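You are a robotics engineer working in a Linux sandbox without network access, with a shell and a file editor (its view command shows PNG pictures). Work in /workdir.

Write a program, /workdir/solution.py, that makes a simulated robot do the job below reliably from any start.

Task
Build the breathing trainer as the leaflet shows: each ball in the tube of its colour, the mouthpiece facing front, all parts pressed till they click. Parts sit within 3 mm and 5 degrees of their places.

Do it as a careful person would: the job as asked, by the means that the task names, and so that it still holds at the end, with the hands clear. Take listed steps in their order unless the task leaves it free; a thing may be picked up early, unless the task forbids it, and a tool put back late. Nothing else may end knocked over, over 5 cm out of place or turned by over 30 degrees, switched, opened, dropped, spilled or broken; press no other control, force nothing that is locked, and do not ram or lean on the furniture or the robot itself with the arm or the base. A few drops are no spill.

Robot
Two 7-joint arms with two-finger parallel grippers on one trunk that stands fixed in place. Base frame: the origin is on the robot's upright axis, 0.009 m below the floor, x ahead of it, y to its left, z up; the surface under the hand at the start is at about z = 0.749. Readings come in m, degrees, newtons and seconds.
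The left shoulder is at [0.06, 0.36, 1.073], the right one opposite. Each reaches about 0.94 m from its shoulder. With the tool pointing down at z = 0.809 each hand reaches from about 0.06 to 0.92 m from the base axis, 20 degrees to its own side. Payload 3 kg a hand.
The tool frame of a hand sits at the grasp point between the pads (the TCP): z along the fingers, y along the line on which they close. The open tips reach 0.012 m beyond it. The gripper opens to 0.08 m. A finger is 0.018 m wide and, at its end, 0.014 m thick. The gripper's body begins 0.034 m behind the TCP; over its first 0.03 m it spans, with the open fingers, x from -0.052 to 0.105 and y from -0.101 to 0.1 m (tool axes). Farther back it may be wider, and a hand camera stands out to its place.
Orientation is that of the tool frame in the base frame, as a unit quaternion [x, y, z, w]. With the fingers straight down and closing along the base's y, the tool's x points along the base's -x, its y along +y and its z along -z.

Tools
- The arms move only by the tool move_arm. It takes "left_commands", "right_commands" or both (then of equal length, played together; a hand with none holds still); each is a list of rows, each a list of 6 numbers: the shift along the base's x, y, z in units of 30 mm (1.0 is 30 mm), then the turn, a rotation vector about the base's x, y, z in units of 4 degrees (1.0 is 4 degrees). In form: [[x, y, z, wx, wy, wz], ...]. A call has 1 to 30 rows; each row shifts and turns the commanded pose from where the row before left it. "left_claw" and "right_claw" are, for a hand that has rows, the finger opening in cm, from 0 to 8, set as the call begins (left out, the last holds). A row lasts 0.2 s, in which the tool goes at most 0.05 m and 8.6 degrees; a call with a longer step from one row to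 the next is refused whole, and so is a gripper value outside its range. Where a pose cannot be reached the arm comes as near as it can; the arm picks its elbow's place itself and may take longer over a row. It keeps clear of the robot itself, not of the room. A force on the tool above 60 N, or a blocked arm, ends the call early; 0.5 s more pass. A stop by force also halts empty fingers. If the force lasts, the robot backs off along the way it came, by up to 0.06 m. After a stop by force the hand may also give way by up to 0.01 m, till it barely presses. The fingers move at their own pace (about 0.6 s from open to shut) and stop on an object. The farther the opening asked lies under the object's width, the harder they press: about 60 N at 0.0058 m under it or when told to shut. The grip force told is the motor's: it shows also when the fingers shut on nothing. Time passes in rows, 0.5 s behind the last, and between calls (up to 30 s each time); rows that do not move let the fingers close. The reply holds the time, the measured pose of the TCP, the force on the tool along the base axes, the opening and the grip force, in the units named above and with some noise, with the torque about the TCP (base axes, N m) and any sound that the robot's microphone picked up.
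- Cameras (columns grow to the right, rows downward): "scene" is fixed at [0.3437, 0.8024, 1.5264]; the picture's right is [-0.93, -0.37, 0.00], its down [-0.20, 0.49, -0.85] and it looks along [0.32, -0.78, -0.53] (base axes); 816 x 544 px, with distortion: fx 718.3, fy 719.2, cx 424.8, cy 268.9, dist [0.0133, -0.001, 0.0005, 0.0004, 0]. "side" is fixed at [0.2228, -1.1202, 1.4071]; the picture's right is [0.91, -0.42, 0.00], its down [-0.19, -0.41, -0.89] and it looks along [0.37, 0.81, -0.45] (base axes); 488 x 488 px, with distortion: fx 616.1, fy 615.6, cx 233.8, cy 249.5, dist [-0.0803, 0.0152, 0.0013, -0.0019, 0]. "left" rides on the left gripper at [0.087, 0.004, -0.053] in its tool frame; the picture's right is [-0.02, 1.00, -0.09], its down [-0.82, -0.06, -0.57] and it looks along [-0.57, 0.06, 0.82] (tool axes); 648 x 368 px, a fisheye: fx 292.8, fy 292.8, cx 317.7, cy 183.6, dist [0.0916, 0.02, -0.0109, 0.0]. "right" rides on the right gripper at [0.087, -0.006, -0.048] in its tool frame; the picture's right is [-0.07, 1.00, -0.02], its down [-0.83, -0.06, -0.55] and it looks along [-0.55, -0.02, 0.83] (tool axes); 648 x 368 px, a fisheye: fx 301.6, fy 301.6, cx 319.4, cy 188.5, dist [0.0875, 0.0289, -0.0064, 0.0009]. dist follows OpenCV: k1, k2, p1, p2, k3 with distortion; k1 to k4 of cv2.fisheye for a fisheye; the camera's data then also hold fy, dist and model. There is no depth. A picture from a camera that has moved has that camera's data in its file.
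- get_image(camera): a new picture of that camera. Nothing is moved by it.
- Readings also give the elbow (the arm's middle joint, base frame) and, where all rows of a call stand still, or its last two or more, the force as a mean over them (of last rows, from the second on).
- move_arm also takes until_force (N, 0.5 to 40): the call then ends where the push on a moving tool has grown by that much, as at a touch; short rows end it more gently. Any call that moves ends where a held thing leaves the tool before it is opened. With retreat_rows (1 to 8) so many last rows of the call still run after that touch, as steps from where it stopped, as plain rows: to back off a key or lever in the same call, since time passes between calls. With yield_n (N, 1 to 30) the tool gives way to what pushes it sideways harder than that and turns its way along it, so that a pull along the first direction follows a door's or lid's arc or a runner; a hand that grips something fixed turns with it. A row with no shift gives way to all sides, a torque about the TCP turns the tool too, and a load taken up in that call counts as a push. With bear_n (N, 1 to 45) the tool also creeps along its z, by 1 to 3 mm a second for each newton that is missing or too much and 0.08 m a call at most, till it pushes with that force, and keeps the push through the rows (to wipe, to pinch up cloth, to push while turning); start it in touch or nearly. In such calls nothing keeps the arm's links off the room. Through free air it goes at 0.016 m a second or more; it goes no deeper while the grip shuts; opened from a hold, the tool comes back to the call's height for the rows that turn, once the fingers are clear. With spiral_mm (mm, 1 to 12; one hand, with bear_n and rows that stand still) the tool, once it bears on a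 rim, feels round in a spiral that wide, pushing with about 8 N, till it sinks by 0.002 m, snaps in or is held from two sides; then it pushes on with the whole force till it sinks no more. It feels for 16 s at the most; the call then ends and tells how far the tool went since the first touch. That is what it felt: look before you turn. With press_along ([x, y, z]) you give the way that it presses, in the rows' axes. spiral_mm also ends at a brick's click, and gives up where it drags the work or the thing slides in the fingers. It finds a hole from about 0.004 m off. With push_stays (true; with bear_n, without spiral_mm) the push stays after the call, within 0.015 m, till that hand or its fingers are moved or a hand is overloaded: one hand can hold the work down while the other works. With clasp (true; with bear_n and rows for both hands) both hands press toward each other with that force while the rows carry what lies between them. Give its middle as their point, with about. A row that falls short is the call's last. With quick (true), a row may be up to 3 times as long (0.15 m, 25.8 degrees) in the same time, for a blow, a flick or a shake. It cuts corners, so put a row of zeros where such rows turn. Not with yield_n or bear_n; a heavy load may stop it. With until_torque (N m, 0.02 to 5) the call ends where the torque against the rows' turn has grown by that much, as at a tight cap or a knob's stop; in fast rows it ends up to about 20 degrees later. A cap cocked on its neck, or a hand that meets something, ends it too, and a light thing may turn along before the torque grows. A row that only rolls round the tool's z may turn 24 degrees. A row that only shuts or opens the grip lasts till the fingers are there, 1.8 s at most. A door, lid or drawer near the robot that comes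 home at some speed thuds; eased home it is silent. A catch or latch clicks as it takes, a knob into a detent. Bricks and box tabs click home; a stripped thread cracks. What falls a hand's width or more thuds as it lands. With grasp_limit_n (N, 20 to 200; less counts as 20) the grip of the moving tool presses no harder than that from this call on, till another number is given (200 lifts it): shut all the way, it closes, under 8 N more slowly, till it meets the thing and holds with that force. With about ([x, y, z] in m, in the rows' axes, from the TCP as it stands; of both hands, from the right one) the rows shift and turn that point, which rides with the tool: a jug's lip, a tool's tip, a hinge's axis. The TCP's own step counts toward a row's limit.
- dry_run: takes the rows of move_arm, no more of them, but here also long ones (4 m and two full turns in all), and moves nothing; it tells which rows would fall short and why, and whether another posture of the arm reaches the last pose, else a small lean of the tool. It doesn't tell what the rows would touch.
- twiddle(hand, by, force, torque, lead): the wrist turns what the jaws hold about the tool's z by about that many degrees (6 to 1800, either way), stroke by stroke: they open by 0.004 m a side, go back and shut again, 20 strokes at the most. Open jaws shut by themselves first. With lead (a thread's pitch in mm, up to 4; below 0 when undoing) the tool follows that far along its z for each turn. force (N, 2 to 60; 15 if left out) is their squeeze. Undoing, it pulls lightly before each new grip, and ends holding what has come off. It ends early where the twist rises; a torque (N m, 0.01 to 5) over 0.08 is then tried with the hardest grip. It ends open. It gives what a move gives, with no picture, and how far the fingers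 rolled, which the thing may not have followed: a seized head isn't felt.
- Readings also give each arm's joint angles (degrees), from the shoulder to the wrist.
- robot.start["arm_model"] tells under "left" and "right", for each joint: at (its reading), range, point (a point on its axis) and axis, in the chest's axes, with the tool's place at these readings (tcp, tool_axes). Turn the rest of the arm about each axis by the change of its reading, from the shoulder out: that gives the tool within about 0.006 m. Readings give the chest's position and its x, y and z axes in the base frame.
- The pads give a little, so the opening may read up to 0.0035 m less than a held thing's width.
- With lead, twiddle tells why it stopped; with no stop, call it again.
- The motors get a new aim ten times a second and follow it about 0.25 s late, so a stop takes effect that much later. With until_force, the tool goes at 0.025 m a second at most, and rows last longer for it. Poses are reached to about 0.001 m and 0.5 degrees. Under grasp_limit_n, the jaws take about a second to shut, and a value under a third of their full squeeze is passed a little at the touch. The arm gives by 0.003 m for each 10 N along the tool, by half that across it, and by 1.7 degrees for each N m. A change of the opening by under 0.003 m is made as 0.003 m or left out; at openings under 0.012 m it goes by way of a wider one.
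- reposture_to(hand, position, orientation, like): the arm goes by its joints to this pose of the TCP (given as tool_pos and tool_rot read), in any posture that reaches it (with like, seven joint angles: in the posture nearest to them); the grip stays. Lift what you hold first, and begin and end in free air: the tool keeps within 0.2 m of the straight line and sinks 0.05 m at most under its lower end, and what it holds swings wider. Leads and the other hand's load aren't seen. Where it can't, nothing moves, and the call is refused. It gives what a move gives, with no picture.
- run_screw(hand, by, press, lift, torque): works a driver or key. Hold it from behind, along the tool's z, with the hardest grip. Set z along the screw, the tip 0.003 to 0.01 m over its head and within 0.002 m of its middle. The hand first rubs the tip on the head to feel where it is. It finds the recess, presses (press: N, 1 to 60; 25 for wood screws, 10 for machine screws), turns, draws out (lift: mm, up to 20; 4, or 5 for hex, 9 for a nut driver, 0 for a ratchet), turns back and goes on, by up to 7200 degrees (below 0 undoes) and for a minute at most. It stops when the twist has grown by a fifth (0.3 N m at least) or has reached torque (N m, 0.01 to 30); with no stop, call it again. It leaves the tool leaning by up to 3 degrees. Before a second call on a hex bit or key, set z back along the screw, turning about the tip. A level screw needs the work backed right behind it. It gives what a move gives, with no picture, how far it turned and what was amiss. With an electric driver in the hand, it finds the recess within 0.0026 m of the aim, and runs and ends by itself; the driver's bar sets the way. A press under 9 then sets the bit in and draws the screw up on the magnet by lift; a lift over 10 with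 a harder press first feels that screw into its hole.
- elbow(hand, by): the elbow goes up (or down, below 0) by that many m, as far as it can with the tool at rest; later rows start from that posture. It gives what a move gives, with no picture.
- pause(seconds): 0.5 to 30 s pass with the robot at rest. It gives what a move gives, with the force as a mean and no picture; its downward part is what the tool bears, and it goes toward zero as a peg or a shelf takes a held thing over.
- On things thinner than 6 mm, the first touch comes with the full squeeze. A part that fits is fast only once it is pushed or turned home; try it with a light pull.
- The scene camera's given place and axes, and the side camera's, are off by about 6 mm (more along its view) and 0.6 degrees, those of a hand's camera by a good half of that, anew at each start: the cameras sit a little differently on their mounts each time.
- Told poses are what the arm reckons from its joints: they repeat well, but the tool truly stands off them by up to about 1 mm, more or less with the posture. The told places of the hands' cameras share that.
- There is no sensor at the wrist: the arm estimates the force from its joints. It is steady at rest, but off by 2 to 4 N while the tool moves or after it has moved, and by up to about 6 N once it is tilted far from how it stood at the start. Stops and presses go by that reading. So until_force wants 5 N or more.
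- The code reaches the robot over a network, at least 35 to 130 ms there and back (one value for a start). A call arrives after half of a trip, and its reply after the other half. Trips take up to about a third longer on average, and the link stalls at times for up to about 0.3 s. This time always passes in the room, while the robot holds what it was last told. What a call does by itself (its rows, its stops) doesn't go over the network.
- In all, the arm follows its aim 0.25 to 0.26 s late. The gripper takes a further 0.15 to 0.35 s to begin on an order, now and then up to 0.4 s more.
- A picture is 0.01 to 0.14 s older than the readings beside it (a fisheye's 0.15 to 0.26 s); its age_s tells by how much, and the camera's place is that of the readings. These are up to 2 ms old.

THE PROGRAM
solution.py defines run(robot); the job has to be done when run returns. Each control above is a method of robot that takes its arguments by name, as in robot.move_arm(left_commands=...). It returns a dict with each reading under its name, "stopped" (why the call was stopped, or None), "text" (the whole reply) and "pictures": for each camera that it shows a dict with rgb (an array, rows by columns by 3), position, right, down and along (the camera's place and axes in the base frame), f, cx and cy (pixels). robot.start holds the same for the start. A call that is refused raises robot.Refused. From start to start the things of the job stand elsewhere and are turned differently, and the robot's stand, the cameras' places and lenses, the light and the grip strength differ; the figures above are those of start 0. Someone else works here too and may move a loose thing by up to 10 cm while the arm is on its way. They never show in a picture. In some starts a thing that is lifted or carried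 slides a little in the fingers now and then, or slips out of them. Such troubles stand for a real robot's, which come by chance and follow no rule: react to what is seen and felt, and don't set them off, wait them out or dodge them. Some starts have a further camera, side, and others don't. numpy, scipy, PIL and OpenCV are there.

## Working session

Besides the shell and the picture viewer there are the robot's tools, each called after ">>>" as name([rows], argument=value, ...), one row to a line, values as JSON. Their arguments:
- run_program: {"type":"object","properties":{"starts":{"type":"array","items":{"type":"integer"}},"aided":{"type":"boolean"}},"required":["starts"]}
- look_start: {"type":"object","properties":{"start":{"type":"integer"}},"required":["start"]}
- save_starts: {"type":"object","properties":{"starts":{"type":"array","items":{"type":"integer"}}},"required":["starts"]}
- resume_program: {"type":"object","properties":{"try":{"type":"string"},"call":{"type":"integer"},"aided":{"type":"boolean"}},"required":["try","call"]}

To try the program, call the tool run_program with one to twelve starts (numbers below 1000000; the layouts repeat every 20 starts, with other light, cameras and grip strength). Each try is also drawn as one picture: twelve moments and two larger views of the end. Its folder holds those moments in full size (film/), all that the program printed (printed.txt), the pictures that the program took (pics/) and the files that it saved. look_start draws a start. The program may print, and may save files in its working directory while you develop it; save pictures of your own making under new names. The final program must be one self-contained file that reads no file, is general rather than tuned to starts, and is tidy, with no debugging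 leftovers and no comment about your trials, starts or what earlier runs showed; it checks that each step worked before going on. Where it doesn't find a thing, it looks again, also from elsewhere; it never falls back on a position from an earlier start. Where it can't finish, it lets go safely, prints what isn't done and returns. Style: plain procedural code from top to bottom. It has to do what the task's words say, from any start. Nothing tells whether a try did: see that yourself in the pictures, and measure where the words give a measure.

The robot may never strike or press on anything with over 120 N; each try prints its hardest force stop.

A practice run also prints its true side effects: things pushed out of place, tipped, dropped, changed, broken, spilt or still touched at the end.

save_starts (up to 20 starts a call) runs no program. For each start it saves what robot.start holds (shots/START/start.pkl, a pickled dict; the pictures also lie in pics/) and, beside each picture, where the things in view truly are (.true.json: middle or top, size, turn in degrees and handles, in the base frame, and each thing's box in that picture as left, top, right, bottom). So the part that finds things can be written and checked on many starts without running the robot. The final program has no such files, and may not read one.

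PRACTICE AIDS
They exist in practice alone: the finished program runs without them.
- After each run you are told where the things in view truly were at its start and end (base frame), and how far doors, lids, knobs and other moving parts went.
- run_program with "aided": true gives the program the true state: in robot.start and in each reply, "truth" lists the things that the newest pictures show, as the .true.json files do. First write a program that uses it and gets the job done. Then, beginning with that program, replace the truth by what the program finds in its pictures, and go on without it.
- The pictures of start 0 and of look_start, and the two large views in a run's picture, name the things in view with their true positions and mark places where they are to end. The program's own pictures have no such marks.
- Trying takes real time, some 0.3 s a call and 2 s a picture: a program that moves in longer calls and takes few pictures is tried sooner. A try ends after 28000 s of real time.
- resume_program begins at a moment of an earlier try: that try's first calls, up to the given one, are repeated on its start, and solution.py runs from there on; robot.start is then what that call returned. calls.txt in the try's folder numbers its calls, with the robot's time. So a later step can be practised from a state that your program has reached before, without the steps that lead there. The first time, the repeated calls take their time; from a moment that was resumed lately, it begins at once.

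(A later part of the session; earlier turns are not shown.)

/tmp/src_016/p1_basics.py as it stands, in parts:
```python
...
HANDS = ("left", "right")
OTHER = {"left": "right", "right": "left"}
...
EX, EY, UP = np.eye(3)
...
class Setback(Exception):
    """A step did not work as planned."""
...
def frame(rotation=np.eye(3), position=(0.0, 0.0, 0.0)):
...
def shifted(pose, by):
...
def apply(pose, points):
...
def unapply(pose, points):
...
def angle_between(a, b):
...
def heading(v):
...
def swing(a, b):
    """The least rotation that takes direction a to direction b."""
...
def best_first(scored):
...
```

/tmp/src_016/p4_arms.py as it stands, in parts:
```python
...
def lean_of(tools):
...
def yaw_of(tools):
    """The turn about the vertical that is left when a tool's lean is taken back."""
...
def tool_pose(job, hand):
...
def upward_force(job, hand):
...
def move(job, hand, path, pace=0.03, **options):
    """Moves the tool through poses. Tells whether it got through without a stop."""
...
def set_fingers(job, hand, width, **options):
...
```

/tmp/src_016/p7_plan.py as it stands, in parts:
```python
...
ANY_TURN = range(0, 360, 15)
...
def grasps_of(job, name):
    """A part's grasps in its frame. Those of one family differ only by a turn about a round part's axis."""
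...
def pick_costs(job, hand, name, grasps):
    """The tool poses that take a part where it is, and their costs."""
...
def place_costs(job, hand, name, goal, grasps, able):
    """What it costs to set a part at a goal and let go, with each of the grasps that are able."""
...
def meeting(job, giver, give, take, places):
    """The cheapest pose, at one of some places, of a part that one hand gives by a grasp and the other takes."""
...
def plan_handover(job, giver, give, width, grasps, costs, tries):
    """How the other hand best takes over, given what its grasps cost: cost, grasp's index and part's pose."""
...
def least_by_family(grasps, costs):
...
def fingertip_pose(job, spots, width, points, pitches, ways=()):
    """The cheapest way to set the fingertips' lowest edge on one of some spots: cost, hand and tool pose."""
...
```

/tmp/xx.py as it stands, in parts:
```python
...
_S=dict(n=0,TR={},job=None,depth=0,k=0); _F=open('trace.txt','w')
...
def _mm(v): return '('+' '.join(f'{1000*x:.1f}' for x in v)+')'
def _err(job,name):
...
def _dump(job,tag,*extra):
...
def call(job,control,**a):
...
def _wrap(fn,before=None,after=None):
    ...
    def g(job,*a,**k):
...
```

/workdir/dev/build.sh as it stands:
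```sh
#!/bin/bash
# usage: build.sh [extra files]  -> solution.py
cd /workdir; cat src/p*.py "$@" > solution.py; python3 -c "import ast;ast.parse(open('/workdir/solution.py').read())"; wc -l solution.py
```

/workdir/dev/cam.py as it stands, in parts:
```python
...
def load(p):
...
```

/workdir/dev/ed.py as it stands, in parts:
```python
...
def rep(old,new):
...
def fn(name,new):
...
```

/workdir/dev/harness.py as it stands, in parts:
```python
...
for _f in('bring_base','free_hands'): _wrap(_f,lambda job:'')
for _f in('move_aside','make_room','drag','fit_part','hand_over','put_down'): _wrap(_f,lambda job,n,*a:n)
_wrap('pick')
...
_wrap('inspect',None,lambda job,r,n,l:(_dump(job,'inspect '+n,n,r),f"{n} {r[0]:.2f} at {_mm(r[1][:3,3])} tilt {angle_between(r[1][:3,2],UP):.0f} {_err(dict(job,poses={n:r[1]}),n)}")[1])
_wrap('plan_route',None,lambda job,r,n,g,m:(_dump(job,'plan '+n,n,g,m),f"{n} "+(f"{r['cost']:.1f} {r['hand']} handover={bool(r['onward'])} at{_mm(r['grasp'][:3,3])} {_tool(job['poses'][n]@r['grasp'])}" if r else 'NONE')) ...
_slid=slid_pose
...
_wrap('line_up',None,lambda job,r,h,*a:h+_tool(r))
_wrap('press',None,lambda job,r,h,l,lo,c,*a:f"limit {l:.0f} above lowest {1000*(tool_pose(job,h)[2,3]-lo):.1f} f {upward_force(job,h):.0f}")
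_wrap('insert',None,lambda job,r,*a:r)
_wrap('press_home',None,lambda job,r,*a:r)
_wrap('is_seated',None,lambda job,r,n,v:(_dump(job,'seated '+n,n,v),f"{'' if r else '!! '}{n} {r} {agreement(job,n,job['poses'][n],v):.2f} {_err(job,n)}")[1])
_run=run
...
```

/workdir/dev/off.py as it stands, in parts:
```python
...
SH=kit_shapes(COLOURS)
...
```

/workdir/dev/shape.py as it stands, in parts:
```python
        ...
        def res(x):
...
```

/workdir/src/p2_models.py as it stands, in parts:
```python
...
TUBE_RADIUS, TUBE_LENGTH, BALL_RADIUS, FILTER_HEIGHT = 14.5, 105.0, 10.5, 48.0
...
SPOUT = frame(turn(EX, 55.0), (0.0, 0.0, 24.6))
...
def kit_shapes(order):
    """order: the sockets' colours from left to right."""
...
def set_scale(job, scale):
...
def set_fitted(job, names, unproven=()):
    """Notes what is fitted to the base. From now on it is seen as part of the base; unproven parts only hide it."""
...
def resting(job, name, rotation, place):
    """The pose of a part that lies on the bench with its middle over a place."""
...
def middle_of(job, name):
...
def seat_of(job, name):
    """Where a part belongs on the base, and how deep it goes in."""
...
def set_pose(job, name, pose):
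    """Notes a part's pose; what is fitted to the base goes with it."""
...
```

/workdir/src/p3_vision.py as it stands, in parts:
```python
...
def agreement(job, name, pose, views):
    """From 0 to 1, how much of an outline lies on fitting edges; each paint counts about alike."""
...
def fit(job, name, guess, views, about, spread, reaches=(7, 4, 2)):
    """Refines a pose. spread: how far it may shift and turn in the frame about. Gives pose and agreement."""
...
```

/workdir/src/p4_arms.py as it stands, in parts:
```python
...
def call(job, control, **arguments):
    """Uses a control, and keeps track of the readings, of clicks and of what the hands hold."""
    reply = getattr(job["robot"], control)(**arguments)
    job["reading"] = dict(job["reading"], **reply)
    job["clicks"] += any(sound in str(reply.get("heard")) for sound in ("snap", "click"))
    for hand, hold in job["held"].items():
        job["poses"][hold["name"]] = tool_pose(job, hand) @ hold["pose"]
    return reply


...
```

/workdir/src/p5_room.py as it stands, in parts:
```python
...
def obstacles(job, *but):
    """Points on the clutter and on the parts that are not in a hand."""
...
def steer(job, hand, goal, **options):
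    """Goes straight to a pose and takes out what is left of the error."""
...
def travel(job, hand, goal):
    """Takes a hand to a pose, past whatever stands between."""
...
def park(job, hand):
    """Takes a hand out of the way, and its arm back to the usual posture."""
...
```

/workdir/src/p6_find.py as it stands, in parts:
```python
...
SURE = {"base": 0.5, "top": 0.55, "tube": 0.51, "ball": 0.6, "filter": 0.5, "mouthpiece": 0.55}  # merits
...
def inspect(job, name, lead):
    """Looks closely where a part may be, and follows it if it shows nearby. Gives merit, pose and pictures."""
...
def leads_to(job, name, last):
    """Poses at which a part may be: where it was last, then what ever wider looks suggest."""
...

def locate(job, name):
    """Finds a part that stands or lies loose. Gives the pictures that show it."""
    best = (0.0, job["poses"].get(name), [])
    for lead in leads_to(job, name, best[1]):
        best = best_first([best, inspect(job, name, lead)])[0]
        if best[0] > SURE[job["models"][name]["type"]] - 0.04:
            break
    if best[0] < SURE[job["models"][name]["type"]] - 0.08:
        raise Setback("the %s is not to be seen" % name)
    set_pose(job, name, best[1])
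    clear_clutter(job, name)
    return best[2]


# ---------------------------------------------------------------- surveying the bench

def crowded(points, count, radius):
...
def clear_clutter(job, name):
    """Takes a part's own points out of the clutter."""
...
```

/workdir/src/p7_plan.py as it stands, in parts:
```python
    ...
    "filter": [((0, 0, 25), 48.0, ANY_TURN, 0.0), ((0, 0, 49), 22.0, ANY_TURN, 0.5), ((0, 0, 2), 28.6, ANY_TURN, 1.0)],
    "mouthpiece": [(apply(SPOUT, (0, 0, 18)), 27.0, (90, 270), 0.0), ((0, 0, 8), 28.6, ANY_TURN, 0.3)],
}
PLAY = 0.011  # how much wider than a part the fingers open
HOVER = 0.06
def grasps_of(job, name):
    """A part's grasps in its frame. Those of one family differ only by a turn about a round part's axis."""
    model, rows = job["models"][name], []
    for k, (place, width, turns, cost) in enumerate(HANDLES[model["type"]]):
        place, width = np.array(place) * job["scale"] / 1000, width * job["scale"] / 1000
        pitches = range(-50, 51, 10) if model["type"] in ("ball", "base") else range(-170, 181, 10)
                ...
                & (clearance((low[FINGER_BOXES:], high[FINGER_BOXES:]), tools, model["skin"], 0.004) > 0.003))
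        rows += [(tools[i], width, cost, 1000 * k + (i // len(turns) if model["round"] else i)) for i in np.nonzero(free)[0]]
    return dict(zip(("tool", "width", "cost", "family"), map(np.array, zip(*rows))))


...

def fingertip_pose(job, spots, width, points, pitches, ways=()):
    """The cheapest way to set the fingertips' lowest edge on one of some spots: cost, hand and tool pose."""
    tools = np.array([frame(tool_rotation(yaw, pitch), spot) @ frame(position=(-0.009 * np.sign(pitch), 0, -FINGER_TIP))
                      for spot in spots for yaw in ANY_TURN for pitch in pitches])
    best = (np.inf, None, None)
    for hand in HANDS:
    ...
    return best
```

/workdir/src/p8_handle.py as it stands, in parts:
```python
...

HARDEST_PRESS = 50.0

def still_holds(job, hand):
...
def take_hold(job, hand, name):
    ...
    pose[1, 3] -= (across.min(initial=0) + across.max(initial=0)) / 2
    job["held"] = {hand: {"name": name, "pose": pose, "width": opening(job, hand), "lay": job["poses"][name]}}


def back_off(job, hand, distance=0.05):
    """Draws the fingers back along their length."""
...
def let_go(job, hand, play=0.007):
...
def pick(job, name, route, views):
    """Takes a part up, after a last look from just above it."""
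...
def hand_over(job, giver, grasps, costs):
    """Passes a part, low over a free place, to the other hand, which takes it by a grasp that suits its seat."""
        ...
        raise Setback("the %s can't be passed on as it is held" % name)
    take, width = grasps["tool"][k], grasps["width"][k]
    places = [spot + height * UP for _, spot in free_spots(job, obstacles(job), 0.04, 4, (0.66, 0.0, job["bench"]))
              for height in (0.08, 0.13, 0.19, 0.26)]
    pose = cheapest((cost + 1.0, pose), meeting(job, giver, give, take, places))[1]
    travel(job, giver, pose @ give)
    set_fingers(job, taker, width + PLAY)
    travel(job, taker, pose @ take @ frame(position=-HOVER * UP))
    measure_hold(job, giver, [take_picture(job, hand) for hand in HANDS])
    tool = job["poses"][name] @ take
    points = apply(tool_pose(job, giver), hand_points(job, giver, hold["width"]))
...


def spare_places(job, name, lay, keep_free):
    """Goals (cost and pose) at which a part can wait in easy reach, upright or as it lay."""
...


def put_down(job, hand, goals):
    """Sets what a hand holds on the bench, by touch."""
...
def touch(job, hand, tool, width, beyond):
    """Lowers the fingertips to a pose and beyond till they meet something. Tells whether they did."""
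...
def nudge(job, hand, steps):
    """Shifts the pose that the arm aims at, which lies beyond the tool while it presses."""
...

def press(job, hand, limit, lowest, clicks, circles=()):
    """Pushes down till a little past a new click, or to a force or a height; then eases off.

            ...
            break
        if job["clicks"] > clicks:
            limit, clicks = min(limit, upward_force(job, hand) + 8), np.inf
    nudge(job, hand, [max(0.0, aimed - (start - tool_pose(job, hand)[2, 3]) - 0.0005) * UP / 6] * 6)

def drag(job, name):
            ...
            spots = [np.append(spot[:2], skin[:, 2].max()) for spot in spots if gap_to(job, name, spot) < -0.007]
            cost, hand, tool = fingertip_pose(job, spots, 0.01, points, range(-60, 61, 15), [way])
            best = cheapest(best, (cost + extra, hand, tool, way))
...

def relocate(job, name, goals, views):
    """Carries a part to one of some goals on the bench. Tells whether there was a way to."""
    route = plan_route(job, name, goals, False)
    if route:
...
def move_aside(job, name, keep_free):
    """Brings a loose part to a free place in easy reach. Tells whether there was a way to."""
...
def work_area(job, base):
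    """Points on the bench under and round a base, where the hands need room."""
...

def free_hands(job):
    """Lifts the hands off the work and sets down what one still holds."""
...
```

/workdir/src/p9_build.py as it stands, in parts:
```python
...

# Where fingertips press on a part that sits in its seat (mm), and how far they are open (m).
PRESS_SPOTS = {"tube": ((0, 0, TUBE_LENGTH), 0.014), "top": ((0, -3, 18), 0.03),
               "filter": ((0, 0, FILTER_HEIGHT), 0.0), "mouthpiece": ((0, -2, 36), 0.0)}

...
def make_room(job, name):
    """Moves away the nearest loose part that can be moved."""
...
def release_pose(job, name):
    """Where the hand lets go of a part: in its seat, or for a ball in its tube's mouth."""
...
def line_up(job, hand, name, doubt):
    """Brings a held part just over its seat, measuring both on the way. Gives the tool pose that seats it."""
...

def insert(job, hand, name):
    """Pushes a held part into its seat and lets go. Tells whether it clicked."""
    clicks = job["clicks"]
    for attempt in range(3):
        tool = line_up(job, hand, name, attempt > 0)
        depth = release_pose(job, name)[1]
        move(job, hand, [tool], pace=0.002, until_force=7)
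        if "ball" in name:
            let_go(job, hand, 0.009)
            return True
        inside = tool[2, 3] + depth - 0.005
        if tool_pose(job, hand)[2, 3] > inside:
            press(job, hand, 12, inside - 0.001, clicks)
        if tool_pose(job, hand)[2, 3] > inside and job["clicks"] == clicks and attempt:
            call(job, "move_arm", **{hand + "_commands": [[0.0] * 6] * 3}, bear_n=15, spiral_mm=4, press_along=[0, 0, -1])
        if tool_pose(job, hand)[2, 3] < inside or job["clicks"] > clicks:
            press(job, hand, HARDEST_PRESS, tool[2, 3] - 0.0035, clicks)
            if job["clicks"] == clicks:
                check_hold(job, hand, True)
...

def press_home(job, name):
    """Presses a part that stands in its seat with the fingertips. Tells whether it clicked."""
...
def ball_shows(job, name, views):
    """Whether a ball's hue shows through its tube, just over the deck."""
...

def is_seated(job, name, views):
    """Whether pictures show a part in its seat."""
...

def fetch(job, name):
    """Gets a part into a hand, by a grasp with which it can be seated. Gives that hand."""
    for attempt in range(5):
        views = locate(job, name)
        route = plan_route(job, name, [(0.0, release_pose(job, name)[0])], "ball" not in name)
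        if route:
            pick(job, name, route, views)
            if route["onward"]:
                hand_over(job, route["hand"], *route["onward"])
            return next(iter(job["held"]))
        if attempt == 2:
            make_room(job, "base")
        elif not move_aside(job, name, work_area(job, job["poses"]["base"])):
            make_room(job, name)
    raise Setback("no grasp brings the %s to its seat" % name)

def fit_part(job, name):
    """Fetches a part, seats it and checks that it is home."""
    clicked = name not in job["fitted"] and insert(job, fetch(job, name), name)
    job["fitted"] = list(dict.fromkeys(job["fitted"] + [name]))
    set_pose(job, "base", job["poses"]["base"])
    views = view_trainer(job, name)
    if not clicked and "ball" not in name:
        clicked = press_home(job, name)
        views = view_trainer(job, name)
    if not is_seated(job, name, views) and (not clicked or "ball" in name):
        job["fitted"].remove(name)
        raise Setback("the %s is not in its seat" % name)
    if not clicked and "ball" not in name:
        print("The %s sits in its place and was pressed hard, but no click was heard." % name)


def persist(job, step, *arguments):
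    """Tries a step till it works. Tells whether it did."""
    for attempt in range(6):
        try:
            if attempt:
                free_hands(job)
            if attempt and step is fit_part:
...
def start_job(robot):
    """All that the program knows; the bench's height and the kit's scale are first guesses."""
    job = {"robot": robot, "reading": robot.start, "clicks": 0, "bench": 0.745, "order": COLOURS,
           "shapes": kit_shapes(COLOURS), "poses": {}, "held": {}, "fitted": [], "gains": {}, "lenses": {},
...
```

```bash
cd /workdir && cat > /tmp/e.py <<'EOF'
exec(open('/workdir/dev/ed.py').read())
rep('''    "mouthpiece": [(apply(SPOUT, (0, 0, 18)), 27.0, (90, 270), 0.0), ((0, 0, 8), 28.6, ANY_TURN, 0.3)],
}''','''    "mouthpiece": [(apply(SPOUT, (0, 0, 18)), 27.0, (90, 270), 0.0), ((0, 0, 8), 28.6, ANY_TURN, 0.3)]
    + [((0, y, z), 28.6, (90, 270), (z - 16) / 5 + abs(y) / 10) for y in (0, -3) for z in (16, 18, 20, 22, 24, 26)],
}''')
rep('''    """A part's grasps in its frame. Those of one family differ only by a turn about a round part's axis."""''',
'''    """A part's grasps in its frame. Those of one family differ only by a turn about a round part's axis.

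    Only firm ones can push a part home: held by its spout, the mouthpiece cocks and jams."""''')
rep('''        rows += [(tools[i], width, cost, 1000 * k + (i // len(turns) if model["round"] else i)) for i in np.nonzero(free)[0]]
    return dict(zip(("tool", "width", "cost", "family"), map(np.array, zip(*rows))))''',
'''        rows += [(tools[i], width, cost, 1000 * k + (i // len(turns) if model["round"] else i), abs(place[1]) < 0.005)
                 for i in np.nonzero(free)[0]]
    return dict(zip(("tool", "width", "cost", "family", "firm"), map(np.array, zip(*rows))))''')
fn('plan_route','''
def plan_route(job, name, goals, may_hand_over, firmly=False):
    """The cheapest way to pick a part up so that it can be set at one of some goals (cost and pose), or None."""
    grasps, best = grasps_of(job, name), {"cost": np.inf}
    goals, usable = sorted(goals, key=lambda goal: goal[0]), grasps["firm"] | (not firmly)
    picks = {hand: pick_costs(job, hand, name, grasps) for hand in HANDS}

    def route(cost, hand, k, onward=None):
        grasp = np.linalg.inv(job["poses"][name]) @ picks[hand][0][k]
        found = {"cost": cost, "hand": hand, "grasp": grasp, "width": grasps["width"][k], "onward": onward}
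        return found if cost < best["cost"] else best

    for goal_cost, goal in goals:
        for hand, (_, costs) in picks.items():
            able = usable & (goal_cost + least_by_family(grasps, costs) < best["cost"])
            costs = goal_cost + costs + least_by_family(grasps, place_costs(job, hand, name, goal, grasps, able))
            best = route(costs.min(), hand, costs.argmin())
    for hand, (tools, costs) in picks.items() if may_hand_over and goals else []:
        if costs.min() + 3 < best["cost"]:
            onward = least_by_family(grasps, place_costs(job, OTHER[hand], name, goals[0][1], grasps, usable))
            for k in np.argsort(costs)[:40]:
                if costs[k] + onward.min() + 3.5 < best["cost"]:
                    give = np.linalg.inv(job["poses"][name]) @ tools[k]
                    cost = plan_handover(job, hand, give, grasps["width"][k], grasps, onward, 4)[0]
                    best = route(costs[k] + cost + 2.5, hand, k, (grasps, onward))
    return best if np.isfinite(best["cost"]) else None
''')
rep("def fingertip_pose(job, spots, width, points, pitches, ways=()):","def fingertip_pose(job, spots, width, points, pitches, yaws=ANY_TURN, ways=()):")
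rep("for spot in spots for yaw in ANY_TURN for pitch","for spot in spots for yaw in yaws for pitch")
rep("range(-60, 61, 15), [way])","range(-60, 61, 15), ways=[way])")
rep("def press(job, hand, limit, lowest, clicks, circles=()):","def press(job, hand, limit, lowest, circles=()):")
rep('''Pushes down till a little past a new click''','''Pushes down till a little past a click''')
rep('''        if job["clicks"] > clicks:
            limit, clicks = min(limit, upward_force(job, hand) + 8), np.inf
''','''        if job["clicked"]:
            limit, circles = min(limit, upward_force(job, hand) + 8), []
''')
rep('''job["clicks"] += any''','''job["clicked"] |= any''')
rep('''"clicks": 0,''','''"clicked": False,''')
rep('''def spare_places(job''','''def take(job, name, route, views):
    """Picks a part up and, if the route says so, passes it on. Gives the hand that holds it then."""
    pick(job, name, route, views)
    if route["onward"]:
        hand_over(job, route["hand"], *route["onward"])
    return next(iter(job["held"]))


def spare_places(job''')
fn('relocate','''
def relocate(job, name, goals, views, may_hand_over=False):
    """Carries a part to one of some goals on the bench. Tells whether there was a way to."""
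    route = plan_route(job, name, goals, may_hand_over)
    if route:
        put_down(job, take(job, name, route, views), goals)
    return bool(route)


def stand_up(job, name, views):
    """Sets a lying part upright on a free place. Tells whether there was a way to."""
    pose = job["poses"][name]
    goals = spare_places(job, name, frame(position=pose[:3, 3]), work_area(job, job["poses"]["base"]))
    return pose[2, 2] < 0.9 and "ball" not in name and relocate(job, name, goals, views, True)
''')
rep('''    take, width = grasps["tool"][k], grasps["width"][k]
''','''    grasp, width = grasps["tool"][k], grasps["width"][k]
''')
rep('''meeting(job, giver, give, take, places))[1]''','''meeting(job, giver, give, grasp, places))[1]''')
rep('''travel(job, taker, pose @ take @''','''travel(job, taker, pose @ grasp @''')
rep('''tool = job["poses"][name] @ take''','''tool = job["poses"][name] @ grasp''')
rep("def take(job, name","def get_hold(job, name"); rep("put_down(job, take(job","put_down(job, get_hold(job")
fn('free_hands','''
def note_loss(job, name):
    """Guesses where a part is that left the hand: in its seat if it was over it, else on the bench."""
    pose, model = job["poses"][name], job["models"][name]
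    if name != "base" and np.linalg.norm((seat_of(job, name)[0] - pose)[:2, 3]) < 0.012:
        set_fitted(job, job["fitted"], [name])
    else:
        rest = max(model["rests"], key=lambda rest: rest @ pose[2, :3])
        set_pose(job, name, resting(job, name, swing(pose[:3, :3] @ rest, UP) @ pose[:3, :3], middle_of(job, name)))


def free_hands(job):
    """Lifts the hands off the work and sets down what one still holds."""
    call(job, "pause", seconds=1.0)
    for hand in sorted(HANDS, key=lambda hand: hand in job["held"]):
        if hand in job["held"] and (job["clicked"] or not still_holds(job, hand)):
            hold = job["held"].pop(hand)
            set_fingers(job, hand, hold["width"] + 0.007)
            note_loss(job, hold["name"])
        if hand in job["held"]:
            hold = job["held"][hand]
            move(job, hand, [shifted(tool_pose(job, hand), 0.02 * UP)], pace=0.01)
            keep_free = work_area(job, job["poses"]["base"])[:0 if hold["name"] == "base" else None]
            put_down(job, hand, spare_places(job, hold["name"], hold["lay"], keep_free) + [(6.0, hold["lay"])])
        elif tool_pose(job, hand)[2, 3] < job["bench"] + 0.3:
            move(job, hand, [tool_pose(job, hand) @ frame(position=-0.03 * UP)], pace=0.01)
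        park(job, hand)
''')
rep('''    job["held"] = {hand: {"name"''','''    job["clicked"] = False
    job["held"] = {hand: {"name"''')
rep('''# Where fingertips press on a part that sits in its seat (mm), and how far they are open (m).
PRESS_SPOTS = {"tube": ((0, 0, TUBE_LENGTH), 0.014), "top": ((0, -3, 18), 0.03),
               "filter": ((0, 0, FILTER_HEIGHT), 0.0), "mouthpiece": ((0, -2, 36), 0.0)}''',
'''# Where fingertips press on a part that stands in its seat, and how far they are open (mm).
PRESS_SPOTS = {"tube": (0, 0, TUBE_LENGTH, 14), "top": (0, -3, 18, 30),
               "filter": (0, 0, FILTER_HEIGHT, 13), "mouthpiece": (0, -1, 19, 26)}''')
fn('insert','''
def insert(job, hand, name):
    """Pushes a held part into its seat, as hard as the grip allows, and lets go."""
    for attempt in range(3):
        tool = line_up(job, hand, name, attempt > 0)
        depth = release_pose(job, name)[1]
        move(job, hand, [tool], pace=0.002, until_force=7)
        if "ball" in name:
            return let_go(job, hand, 0.009)
        inside = tool[2, 3] + depth - 0.005
        if tool_pose(job, hand)[2, 3] > inside:
            press(job, hand, 12, inside - 0.001, (0.0015, 0.0015, 0.003))
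        if tool_pose(job, hand)[2, 3] < inside or job["clicked"]:
            press(job, hand, min(HARDEST_PRESS, job["reading"][hand + "_grasp_force"]), tool[2, 3] - 0.0035)
            return let_go(job, hand)
        steer(job, hand, shifted(tool_pose(job, hand), (depth + 0.01) * UP), pace=0.005)
    raise Setback("the %s does not go into its seat" % name)
''')
fn('press_home','''
def press_home(job, name, pose):
    """Presses a part that stands in its seat with the fingertips; the mouthpiece astride its elbow."""
    *spot, width = np.array(PRESS_SPOTS[job["models"][name]["type"]]) * job["scale"] / 1000
    yaws = heading(pose[:3, 1]) + np.array((0, 180) if name == "mouthpiece" else ANY_TURN)
    cost, hand, tool = fingertip_pose(job, [apply(pose, spot)], width, obstacles(job, name), range(-35, 36, 10), yaws)
    if not np.isfinite(cost):
        raise Setback("there is no room to press the %s" % name)
    if touch(job, hand, tool, width, 0.005):
        if name == "mouthpiece":
            nudge(job, hand, [0.003 * UP])
            set_fingers(job, hand, 0.0, grasp_limit_n=200)
        press(job, hand, HARDEST_PRESS, tool[2, 3] - 0.012)
        set_fingers(job, hand, width + 0.006 * (name == "mouthpiece"))
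    back_off(job, hand)
''')
fn('is_seated','''
def seen_in_seat(job, name):
    """The pose in which a part is seen to stand in its seat, or None."""
    views = view_trainer(job, name)
    seat, depth = seat_of(job, name)
    if "ball" in name:
        return seat if ball_shows(job, name, views) else None
    spread = (0.0005, 0.0005, 0.005, 3.0, 3.0, 0.01 if job["models"][name]["round"] else 10.0)
    agreed, pose = best_first(fit(job, name, shifted(seat, rise * UP), views, seat, spread, (10, 7, 4, 2))[::-1]
                              for rise in (0.0, 0.004, 0.008))[0]
    x, y, z = unapply(seat, pose[:3, 3])
    return pose if agreed > 0.35 and np.hypot(x, y) < 0.004 and -0.003 < z < depth else None
''')
fn('fetch','''
def fetch(job, name):
    """Gets a part into a hand, by a grasp with which it can be seated. Gives that hand."""
    for attempt in range(6):
        views = locate(job, name)
        route = plan_route(job, name, [(0.0, release_pose(job, name)[0])], "ball" not in name, True)
        if route:
            return get_hold(job, name, route, views)
        if attempt == 3:
            make_room(job, "base")
        elif not (stand_up(job, name, views) or move_aside(job, name, work_area(job, job["poses"]["base"]))):
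            make_room(job, name)
    raise Setback("no grasp brings the %s to its seat" % name)
''')
fn('fit_part','''
def fit_part(job, name):
    """Fetches a part, seats it and checks that it is home."""
    before = [other for other in job["fitted"] if other != name]
    if name not in job["fitted"]:
        insert(job, fetch(job, name), name)
    set_fitted(job, before, [name])
    pose = seen_in_seat(job, name)
    for _ in range(2):
        if pose is not None and not job["clicked"] and "ball" not in name:
            press_home(job, name, pose)
            pose = seen_in_seat(job, name)
    if not job["clicked"] and (pose is None or pose[2, 3] > job["poses"][name][2, 3] + 0.0025):
        set_fitted(job, before)
        raise Setback("the %s is not in its seat" % name)
    if not job["clicked"] and "ball" not in name:
        print("The %s sits in its place and was pressed hard, but no click was heard." % name)
    set_fitted(job, before + [name])
''')
rep("HARDEST_PRESS = 50.0","HARDEST_PRESS = 53.0")
rep('''            if attempt:
                free_hands''','''            if attempt or job["held"]:
                free_hands''')
fn('locate','''
def locate(job, name):
    """Finds a part that stands or lies loose. Gives the pictures that show it."""
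    sure, last = SURE[job["models"][name]["type"]], job["poses"].get(name)
    best = (sure - 0.08, last, [])
    for lead in leads_to(job, name, last):
        best = best_first([best, inspect(job, name, lead)])[0]
        if best[0] > sure - 0.04:
            break
    if best[1] is not None:
        set_pose(job, name, best[1])
    if not best[2]:
        raise Setback("the %s is not to be seen" % name)
    clear_clutter(job, name)
    return best[2]
''')
rep("_wrap('press',None,lambda job,r,h,l,lo,c,*a:","_wrap('press',None,lambda job,r,h,l,lo,*a:")
rep("_wrap('insert',None,lambda job,r,*a:r)","_wrap('insert',None,lambda job,r,*a:job['clicked'])")
rep("_wrap('press_home',None,lambda job,r,*a:r)","_wrap('press_home',None,lambda job,r,*a:job['clicked'])")
rep('''_wrap('is_seated',None,lambda job,r,n,v:(_dump(job,'seated '+n,n,v),f"{'' if r else '!! '}{n} {r} {agreement(job,n,job['poses'][n],v):.2f} {_err(job,n)}")[1])''',
'''_vt=view_trainer
def view_trainer(job,n):
    v=_S['v']=_vt(job,n); _dump(job,'seated '+n,n,v); return v
_wrap('seen_in_seat',None,lambda job,r,n:f"!! {n} NOT SEATED {_err(job,n)}" if r is None else f"{n} {agreement(job,n,r,_S['v']):.2f} off{_mm(unapply(job['poses'][n],r[:3,3]))} {angle_between(r[:3,2],UP):.0f} {_err(job,n)}")''')
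rep("lambda job,r,n,g,m:(_dump","lambda job,r,n,g,m,*a:(_dump")
rep("'drag','fit_part',","'drag','stand_up','fit_part',")
EOF
python3 /tmp/e.py; python3 dev/lint.py; grep -n clicks src/*; cat > /tmp/a.py <<'EOF'
exec(open('/workdir/dev/off.py').read())
for f in sorted(glob.glob('/workdir/runs/01[46]_*/d*plan_mouth*.pkl'))[:7]:
    job,TR,(n,g,m)=pickle.load(open(f,'rb')); job['shapes']=SH; set_scale(job,job['scale']); t=time.time()
    r=plan_route(job,n,g,True,True); G=grasps_of(job,n)
    print(f[14:32],round(job['scale'],2),r and (round(r['cost'],1),r['hand'],bool(r['onward']),(r['grasp'][:3,3]*1000/job['scale']).round(0),lean_of(r['grasp']).round(),yaw_of(r['grasp']).round()),round(time.time()-t))
    c=place_costs(job,'right',n,g[0][1],G,G['firm'])
    print('    ',[(round(c[k],1),*(G['tool'][k][1:3,3]*1000/job['scale']).round(0),lean_of(G['tool'][k]).round(),yaw_of(G['tool'][k]).round()) for k in np.argsort(c)[:5]])
EOF
python3 /tmp/a.py
```

```text
unused: []
long lines []
src/p4_arms.py:90:    """Uses a control, and keeps track of the readings, of clicks and of what the hands hold."""
014_start4/d0821_p 1.07 (5.9, 'right', False, array([ 0.,  0., 26.]), 20.0, 90.0) 4
     [(2.9, 0.0, 26.0, 20.0, -90.0), (3.1, -3.0, 26.0, 20.0, -90.0), (3.4, -3.0, 26.0, 30.0, -90.0), (3.4, -3.0, 26.0, 30.0, 90.0), (3.7, 0.0, 26.0, 20.0, 90.0)]
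016_start10/d0808_ 0.99 None 6
     [(2.5, -3.0, 22.0, 20.0, -90.0), (2.6, 0.0, 24.0, 20.0, -90.0), (2.8, -3.0, 22.0, 30.0, 90.0), (2.8, -3.0, 22.0, 30.0, -90.0), (2.9, 0.0, 24.0, 30.0, 90.0)]
016_start11/d0964_ 0.99 (4.2, 'right', False, array([ 0., -3., 22.]), 20.0, -90.0) 7
     [(2.5, -3.0, 22.0, 20.0, -90.0), (2.6, 0.0, 24.0, 20.0, -90.0), (2.8, -3.0, 22.0, 30.0, 90.0), (2.8, -3.0, 22.0, 30.0, -90.0), (2.8, 0.0, 24.0, 30.0, -90.0)]
016_start12/d0689_ 0.92 (3.8, 'right', False, array([-0.,  0., 20.]), 20.0, 90.0) 5
     [(1.8, 0.0, 20.0, 20.0, -90.0), (2.1, -3.0, 20.0, 20.0, -90.0), (2.2, 0.0, 22.0, 20.0, -90.0), (2.4, -3.0, 20.0, 30.0, 90.0), (2.4, -3.0, 20.0, 30.0, -90.0)]
016_start14/d0946_ 1.07 None 6
     [(2.8, -3.0, 24.0, 20.0, -90.0), (2.9, 0.0, 26.0, 20.0, -90.0), (3.1, -3.0, 26.0, 20.0, -90.0), (3.4, -3.0, 26.0, 30.0, -90.0), (3.4, -3.0, 26.0, 30.0, 90.0)]
016_start15/d1223_ 1.03 (5.3, 'right', False, array([-0., -0., 24.]), 20.0, 90.0) 4
     [(2.6, 0.0, 24.0, 20.0, -90.0), (2.8, -3.0, 24.0, 20.0, -90.0), (2.9, 0.0, 26.0, 20.0, -90.0), (3.0, 0.0, 24.0, 10.0, -90.0), (3.0, 0.0, 26.0, 10.0, -90.0)]
016_start15/d1318_ 1.03 (4.3, 'right', False, array([-0.,  0., 22.]), 10.0, -90.0) 4
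     [(2.6, 0.0, 24.0, 20.0, -90.0), (2.8, -3.0, 24.0, 20.0, -90.0), (2.9, 0.0, 26.0, 20.0, -90.0), (3.0, 0.0, 24.0, 10.0, -90.0), (3.0, 0.0, 26.0, 10.0, -90.0)]
```

```bash
cd /workdir && cat > dev/x_res.py <<'EOF'


import glob
def _resume(robot,pats):
    c=[pickle.load(open(glob.glob('/workdir/runs/'+p+'*.pkl')[0],'rb')) for p in pats]
    job,TR,ex=min(c,key=lambda x:abs(x[0]['reading']['time']-robot.start['time']))
    job['robot']=robot; job['shapes']=kit_shapes(job['order']); set_scale(job,job['scale']); _S['TR']=TR; job.setdefault('clicked',False)
    job['reading']=dict(job['reading'],**robot.start); set_fitted(job,job['fitted']); call(job,'pause',seconds=.5); return job
def _run(robot):
    job=_resume(robot,PATS); left,middle,right=job['order']
    if not job['fitted']: persist(job,bring_base)
    for n in [c+k for k in(' tube',' ball') for c in(middle,left,right)]+['top','filter','mouthpiece']:
        if n not in job['fitted']:
            if not persist(job,fit_part,n): print('FAILED',n); break
            if ONE: break
    persist(job,free_hands)
EOF
cat > dev/res.sh <<'EOF'
#!/bin/bash
# dev/res.sh ONE pat...   builds a resume version
cd /workdir; one=$1; shift; (cat dev/harness.py dev/x_res.py; echo "ONE=$one; PATS='$*'.split()") > /tmp/xx.py; dev/build.sh /tmp/xx.py
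EOF
chmod +x dev/res.sh; dev/res.sh 1 016_start12/d0679 016_start14/d0935 016_start15/d1213
```

```text
2210 solution.py
```

>>> resume_program(try="016_start12", call=679, aided=true)

```text
start 12: the program ran to its end; ended at 1451 s after 246 calls; force stops 0; side effects: bt mouthpiece is still touched; picture: runs/019_start12/film.png
truly, at the start (base frame, m): trainer base middle [0.854, 0.12, 0.795], turned 8.0 degrees; red ball middle [0.783, -0.326, 0.764], turned 22.0 degrees; yellow ball middle [0.818, -0.226, 0.761], turned -102.0 degrees; green ball middle [0.808, -0.272, 0.761], turned -102.0 degrees; red banded tube middle [0.721, 0.149, 0.755], turned 71.0 degrees; yellow banded tube middle [0.821, -0.106, 0.79], turned -65.0 degrees; green banded tube middle [0.695, -0.144, 0.755], turned -155.0 degrees; trainer top middle [0.603, 0.132, 0.75], turned 50.0 degrees; breath filter middle [0.692, -0.238, 0.764], turned 38.0 degrees; mouthpiece middle [0.631, -0.339, 0.765], turned -71.0 degrees; white dust cap middle [0.583, 0.25, 0.749], turned -80.0 degrees; blue eye cup middle [0.571, 0.344, 0.761], turned -78.0 degrees; blue dust cap middle [0.681, 0.273, 0.749], turned -128.0 degrees; grooved post middle [0.759, 0.35, 0.829], turned -111.0 degrees; white eye cup middle [0.651, 0.383, 0.761], turned -56.0 degrees; ball holder middle [0.808, -0.272, 0.748], turned -102.0 degrees
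truly, at the end (base frame, m): trainer base middle [0.617, 0.139, 0.795], turned -92.0 degrees; red ball middle [0.631, 0.179, 0.761], turned -24.0 degrees; yellow ball middle [0.63, 0.139, 0.761], turned -119.0 degrees; green ball middle [0.628, 0.099, 0.761], turned -5.0 degrees; red banded tube middle [0.631, 0.179, 0.8], turned 68.0 degrees; yellow banded tube middle [0.63, 0.139, 0.8], turned -127.0 degrees; green banded tube middle [0.628, 0.099, 0.8], turned -72.0 degrees; trainer top middle [0.639, 0.139, 0.849], turned -92.0 degrees; breath filter middle [0.583, 0.141, 0.786], turned -55.0 degrees; mouthpiece middle [0.578, 0.141, 0.826], turned -89.0 degrees; white dust cap middle [0.583, 0.25, 0.749], turned -80.0 degrees; blue dust cap middle [0.681, 0.273, 0.749], turned -128.0 degrees; blue eye cup middle [0.571, 0.344, 0.761], turned -78.0 degrees; white eye cup middle [0.651, 0.383, 0.761], turned -56.0 degrees; grooved post middle [0.759, 0.35, 0.829], turned -111.0 degrees; top sign middle [0.593, 0.549, 0.766], turned -60.0 degrees
truly, parts that move: brown carton left bottom flap turns from 90 (shut) to 0 (open) degrees: 0 at the start, 0 to 0 on the way, 0 at the end; brown carton front bottom flap turns from 90 (shut) to 0 (open) degrees: 0 at the start, 0 to 0 on the way, 0 at the end
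Setback: the mouthpiece is not in its seat.
Setback: the base is no longer where it was.
Setback: the right hand was stopped on its way.
Setback: the right hand was stopped on its way.
Setback: the right hand was stopped on its way.
Setback: the right hand was stopped on its way.
FAILED mouthpiece
Setback: the right hand was stopped on its way.
Setback: the right hand was stopped on its way.
ABORTED
```

>>> resume_program(try="016_start14", call=935, aided=true)

```text
start 14: the program ran to its end; ended at 2862 s after 906 calls; force stops 0; side effects: none; picture: runs/020_start14/film.png
truly, at the start (base frame, m): trainer base middle [0.773, -0.114, 0.796], turned 78.0 degrees; red ball middle [0.673, -0.499, 0.745], turned 111.0 degrees; yellow ball middle [0.772, -0.28, 0.754], turned 125.0 degrees; green ball middle [0.751, -0.321, 0.754], turned -133.0 degrees; red banded tube middle [0.826, 0.172, 0.791], turned -93.0 degrees; yellow banded tube middle [0.789, 0.042, 0.75], turned -145.0 degrees; green banded tube middle [0.765, 0.145, 0.791], turned -102.0 degrees; trainer top middle [0.62, 0.029, 0.744], turned 142.0 degrees; breath filter middle [0.623, -0.127, 0.76], turned -85.0 degrees; mouthpiece middle [0.593, -0.284, 0.748], turned 151.0 degrees; blue dust cap middle [0.695, 0.285, 0.742], turned -123.0 degrees; grooved post middle [0.836, 0.342, 0.826], turned -150.0 degrees; white dust cap middle [0.62, 0.352, 0.742], turned -85.0 degrees; ball holder middle [0.751, -0.321, 0.74], turned -117.0 degrees; burn gel box middle [0.562, -0.532, 0.751], turned -101.0 degrees; blue eye cup middle [0.665, 0.438, 0.754], turned -56.0 degrees
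truly, at the end (base frame, m): trainer base middle [0.642, 0.137, 0.796], turned -90.0 degrees; red ball middle [0.657, 0.184, 0.756], turned -167.0 degrees; yellow ball middle [0.657, 0.138, 0.756], turned 156.0 degrees; green ball middle [0.658, 0.091, 0.756], turned 177.0 degrees; red banded tube middle [0.657, 0.183, 0.801], turned -23.0 degrees; yellow banded tube middle [0.657, 0.137, 0.801], turned -10.0 degrees; green banded tube middle [0.657, 0.091, 0.801], turned 128.0 degrees; trainer top middle [0.724, -0.128, 0.744], turned -95.0 degrees; breath filter middle [0.619, -0.038, 0.76], turned -106.0 degrees; mouthpiece middle [0.612, -0.257, 0.762], turned -89.0 degrees; burn gel box middle [0.562, -0.532, 0.751], turned -101.0 degrees; cold pack box middle [0.703, -0.578, 0.76], turned -87.0 degrees; top sign middle [0.724, 0.551, 0.759], turned -68.0 degrees; brown carton left bottom flap middle [0.609, -0.762, 0.742], turned to 0.0 degrees (shut 90.0, open 0.0); blue eye cup middle [0.665, 0.438, 0.754], turned -56.0 degrees; eye pad box middle [0.72, 0.741, 0.767], turned -101.0 degrees
truly, parts that move: brown carton left bottom flap turns from 90 (shut) to 0 (open) degrees: 0 at the start, 0 to 0 on the way, 0 at the end; brown carton front bottom flap turns from 90 (shut) to 0 (open) degrees: 0 at the start, 0 to 0 on the way, 0 at the end; brown carton left wall turns from 90 (shut) to 0 (open) degrees: 2 at the start, 2 to 2 on the way, 2 at the end
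Setback: the base is no longer where it was.
Setback: the base is not to be seen.
Setback: the base is not to be seen.
Setback: the base is not to be seen.
Setback: the base is not to be seen.
Setback: the base is not to be seen.
FAILED mouthpiece
```

```bash
cd /workdir && cat runs/019_start12/trace.txt runs/020_start14/trace.txt | sed 's/FINAL.*top/FINAL top/; s/the force on the tool changed by as much as was//' | cut -c1-170
```

```text
   1 fit_part mouthpiece
  11  inspect -> mouthpiece 0.75 at (638.0 -336.9 742.3) tilt 0 err(-0.8 -0.5 1.0) tilt 0/0 yaw -71/-71 
  11  plan_route -> mouthpiece 3.8 right handover=False at(0.0 0.0 18.5) (638.0 -336.9 760.7) lean 20 yaw 19 [5s]
  24   measure_hold -> mouthpiece 0.54 w26.4 f30 err(-0.7 -0.4 0.8) tilt 1/0 yaw -71/-71 v1 slid 0.45  
  30    measure_hold -> mouthpiece 0.63 w26.4 f30 err(-0.3 -0.1 0.8) tilt 0/0 yaw -90/-90 v1 slid 0.67  
  30    check_base -> 0.72 n1084 err(-0.3 -0.0 0.4) tilt 0/0 yaw -90/-90 
  32   line_up -> right(579.2 -30.3 814.8) lean 20 yaw 0 
  33   stopped row 8 (right hand):  a (579.1 -30.3 825.0)
  40   press -> limit 12 above lowest -1.1 f 3 
  51   press -> limit 30 above lowest 6.5 f 4 
  55  insert -> False 
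  66  seen_in_seat -> mouthpiece 0.63 off(-0.0 -0.2 4.3) 5 err(-2.6 -0.4 -5.0) tilt 0/5 yaw -90/-90 
  71   stopped row 12 (right hand):   (585.9 -30.1 834.0)
  88   press -> limit 53 above lowest 13.6 f 2 
  91  press_home -> False 
 102  seen_in_seat -> mouthpiece 0.61 off(-0.1 -0.2 4.7) 5 err(-2.5 -0.1 -4.9) tilt 0/4 yaw -90/-90 
 107   stopped row 11 (right hand):   (585.7 -29.4 833.2)
 124   press -> limit 53 above lowest 13.3 f 3 
 126  press_home -> False 
 137  seen_in_seat -> mouthpiece 0.67 off(-0.1 -0.3 4.5) 5 err(-1.5 -0.0 -5.0) tilt 0/4 yaw -90/-90 
 137  !! EXC in fit_part Setback('the mouthpiece is not in its seat') ['fit_part']
 137 free_hands 
 144  !! reposture_to 
 156 inspect -> base 0.57 at (609.3 -28.8 742.3) tilt 0 err(0.4 0.2 0.4) tilt 0/0 yaw -90/-90 [8s]
 156 fit_part mouthpiece
 176   search_tumbled -> [0.7, 0.7] [10s]
 176  inspect -> mouthpiece 0.70 at (575.3 -28.9 801.5) tilt 4 err(-0.1 0.0 0.7) tilt 4/4 yaw -91/-90 [14s]
 176  plan_route -> mouthpiece 3.2 right handover=False at(-0.0 -0.0 18.5) (576.7 -29.1 819.9) lean 16 yaw 179 [12s]
 194   measure_hold -> mouthpiece 0.65 w26.7 f30 err(-0.7 -0.4 1.1) tilt 5/5 yaw -91/-90 v1 slid 0.54  
 199    measure_hold -> mouthpiece 0.71 w26.7 f30 err(-0.7 0.4 0.5) tilt 0/2 yaw -90/-89 v1 slid 0.60  
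 215     peek -> 2 
 215     !! EXC in check_base Setback('the base is no longer where it was') ['check_base']
 215 free_hands 
 217  put_down right
 220   stopped row 1 (right hand):  a (584.7 142.1 819.5)
 220   !! EXC in put_down Setback('the right hand was stopped on its way') ['put_down', 'travel', 'follow', 'steer']
 220 free_hands 
 222  put_down right
 225   stopped row 1 (right hand):  a (584.9 140.7 819.3)
 225   !! EXC in put_down Setback('the right hand was stopped on its way') ['put_down', 'travel', 'follow', 'steer']
 225 free_hands 
 227  put_down right
 230   stopped row 1 (right hand):  a (584.5 140.5 819.7)
 230   !! EXC in put_down Setback('the right hand was stopped on its way') ['put_down', 'travel', 'follow', 'steer']
 230 free_hands 
 232  put_down right
 235   stopped row 1 (right hand):  a (584.1 142.7 819.4)
 235   !! EXC in put_down Setback('the right hand was stopped on its way') ['put_down', 'travel', 'follow', 'steer']
 235 free_hands 
 237  put_down right
 240   stopped row 1 (right hand):  a (583.9 140.7 819.5)
 240   !! EXC in put_down Setback('the right hand was stopped on its way') ['put_down', 'travel', 'follow', 'steer']
 240 free_hands 
 242  put_down right
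 245   stopped row 1 (right hand):  a (583.9 140.9 819.4)
 245   !! EXC in put_down Setback('the right hand was stopped on its way') ['put_down', 'travel', 'follow', 'steer']
 245 free_hands 
   1 FINAL top(0.5 -0.8 0.7) tilt 0/0 yaw -92/-92 filter(1.0 -0.8 0.6) tilt 0/0
   1 cpu 59
   1 fit_part mouthpiece
  12  inspect -> mouthpiece 0.72 at (600.3 -260.9 764.0) tilt 139 err(-0.5 -0.4 0.9) tilt 139/138 yaw 151/151 
  12  plan_route -> mouthpiece NONE [4s]
  12  stand_up mouthpiece
  12   plan_route -> mouthpiece 4.8 right handover=True at(-0.0 -0.0 8.5) (599.5 -266.4 757.5) lean 21 yaw -106 [18s]
  27    measure_hold -> mouthpiece 0.90 w30.8 f62 err(-0.0 0.5 0.5) tilt 139/138 yaw 151/151 v1 slid 0.86  
  27   hand_over right
  39    measure_hold -> mouthpiece 0.83 w30.8 f61 err(-0.2 1.7 -0.3) tilt 70/69 yaw 8/8 v2 slid 0.83  
  49   put_down left
  54    measure_hold -> mouthpiece 0.61 w29.3 f61 err(1.0 1.2 0.9) tilt 0/1 yaw -91/-91 v1 slid 0.63  
  55    stopped row 18 (left hand):  a (593.3 -256.6 772.1)
  69  inspect -> mouthpiece 0.66 at (609.0 -255.2 735.4) tilt 0 err(-0.5 1.0 0.8) tilt 0/0 yaw -91/-91 
  69  plan_route -> mouthpiece 4.9 right handover=False at(-0.0 -3.2 25.6) (605.8 -255.1 761.0) lean 20 yaw 179 
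  87   measure_hold -> mouthpiece 0.68 w30.2 f61 err(-0.3 0.4 0.7) tilt 0/0 yaw -92/-91 v1 slid 0.73  
  94    measure_hold -> mouthpiece 0.68 w30.2 f61 err(-0.4 0.6 1.0) tilt 0/0 yaw -91/-89 v1 slid 0.73  
 109     peek -> 2 
 109     !! EXC in check_base Setback('the base is no longer where it was') ['check_base']
 109 free_hands 
 111  put_down right
 117   measure_hold -> mouthpiece 0.68 w30.2 f61 err(-0.3 -0.4 0.7) tilt 0/0 yaw -91/-89 v1 slid 0.72  
 118   stopped row 18 (right hand):   (618.5 -256.5 760.5)
 146 inspect -> base 0.30 at (642.1 138.5 735.0) tilt 0 err(0.2 1.4 0.4) tilt 0/0 yaw -90/-90 [15s]
 186 inspect -> base 0.30 at (642.1 138.6 735.0) tilt 0 err(0.3 1.5 0.4) tilt 0/0 yaw -90/-90 [15s]
 275 free_hands 
 300 inspect -> base 0.30 at (642.2 138.4 735.1) tilt 0 err(0.3 1.3 0.5) tilt 0/0 yaw -90/-90 [17s]
 340 inspect -> base 0.30 at (642.1 138.4 734.6) tilt 0 err(0.3 1.3 0.0) tilt 0/0 yaw -90/-90 [16s]
 429 free_hands 
 455 inspect -> base 0.30 at (641.9 138.4 735.0) tilt 0 err(0.0 1.3 0.4) tilt 0/0 yaw -90/-90 [16s]
 495 inspect -> base 0.29 at (641.8 138.3 734.8) tilt 0 err(-0.1 1.2 0.2) tilt 0/0 yaw -90/-90 [18s]
 519 !! reposture_to 
 586 free_hands 
 612 inspect -> base 0.29 at (641.9 138.4 734.7) tilt 0 err(0.0 1.3 0.1) tilt 0/0 yaw -90/-90 [17s]
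 652 inspect -> base 0.28 at (641.9 138.3 734.8) tilt 0 err(0.0 1.3 0.1) tilt 0/0 yaw -90/-90 [16s]
 676 !! reposture_to 
 743 free_hands 
 769 inspect -> base 0.30 at (642.0 138.4 734.8) tilt 0 err(0.1 1.3 0.2) tilt 0/0 yaw -90/-90 [15s]
 809 inspect -> base 0.30 at (641.8 138.3 734.8) tilt 0 err(-0.1 1.3 0.2) tilt 0/0 yaw -90/-90 [15s]
 833 !! reposture_to 
 900 free_hands 
 906 FINAL top(-56.1 265.0 114.3) tilt 0/0 yaw -90/-95 filter(-15.1 175.0 25.4) tilt 0/0
 906 cpu 325
```

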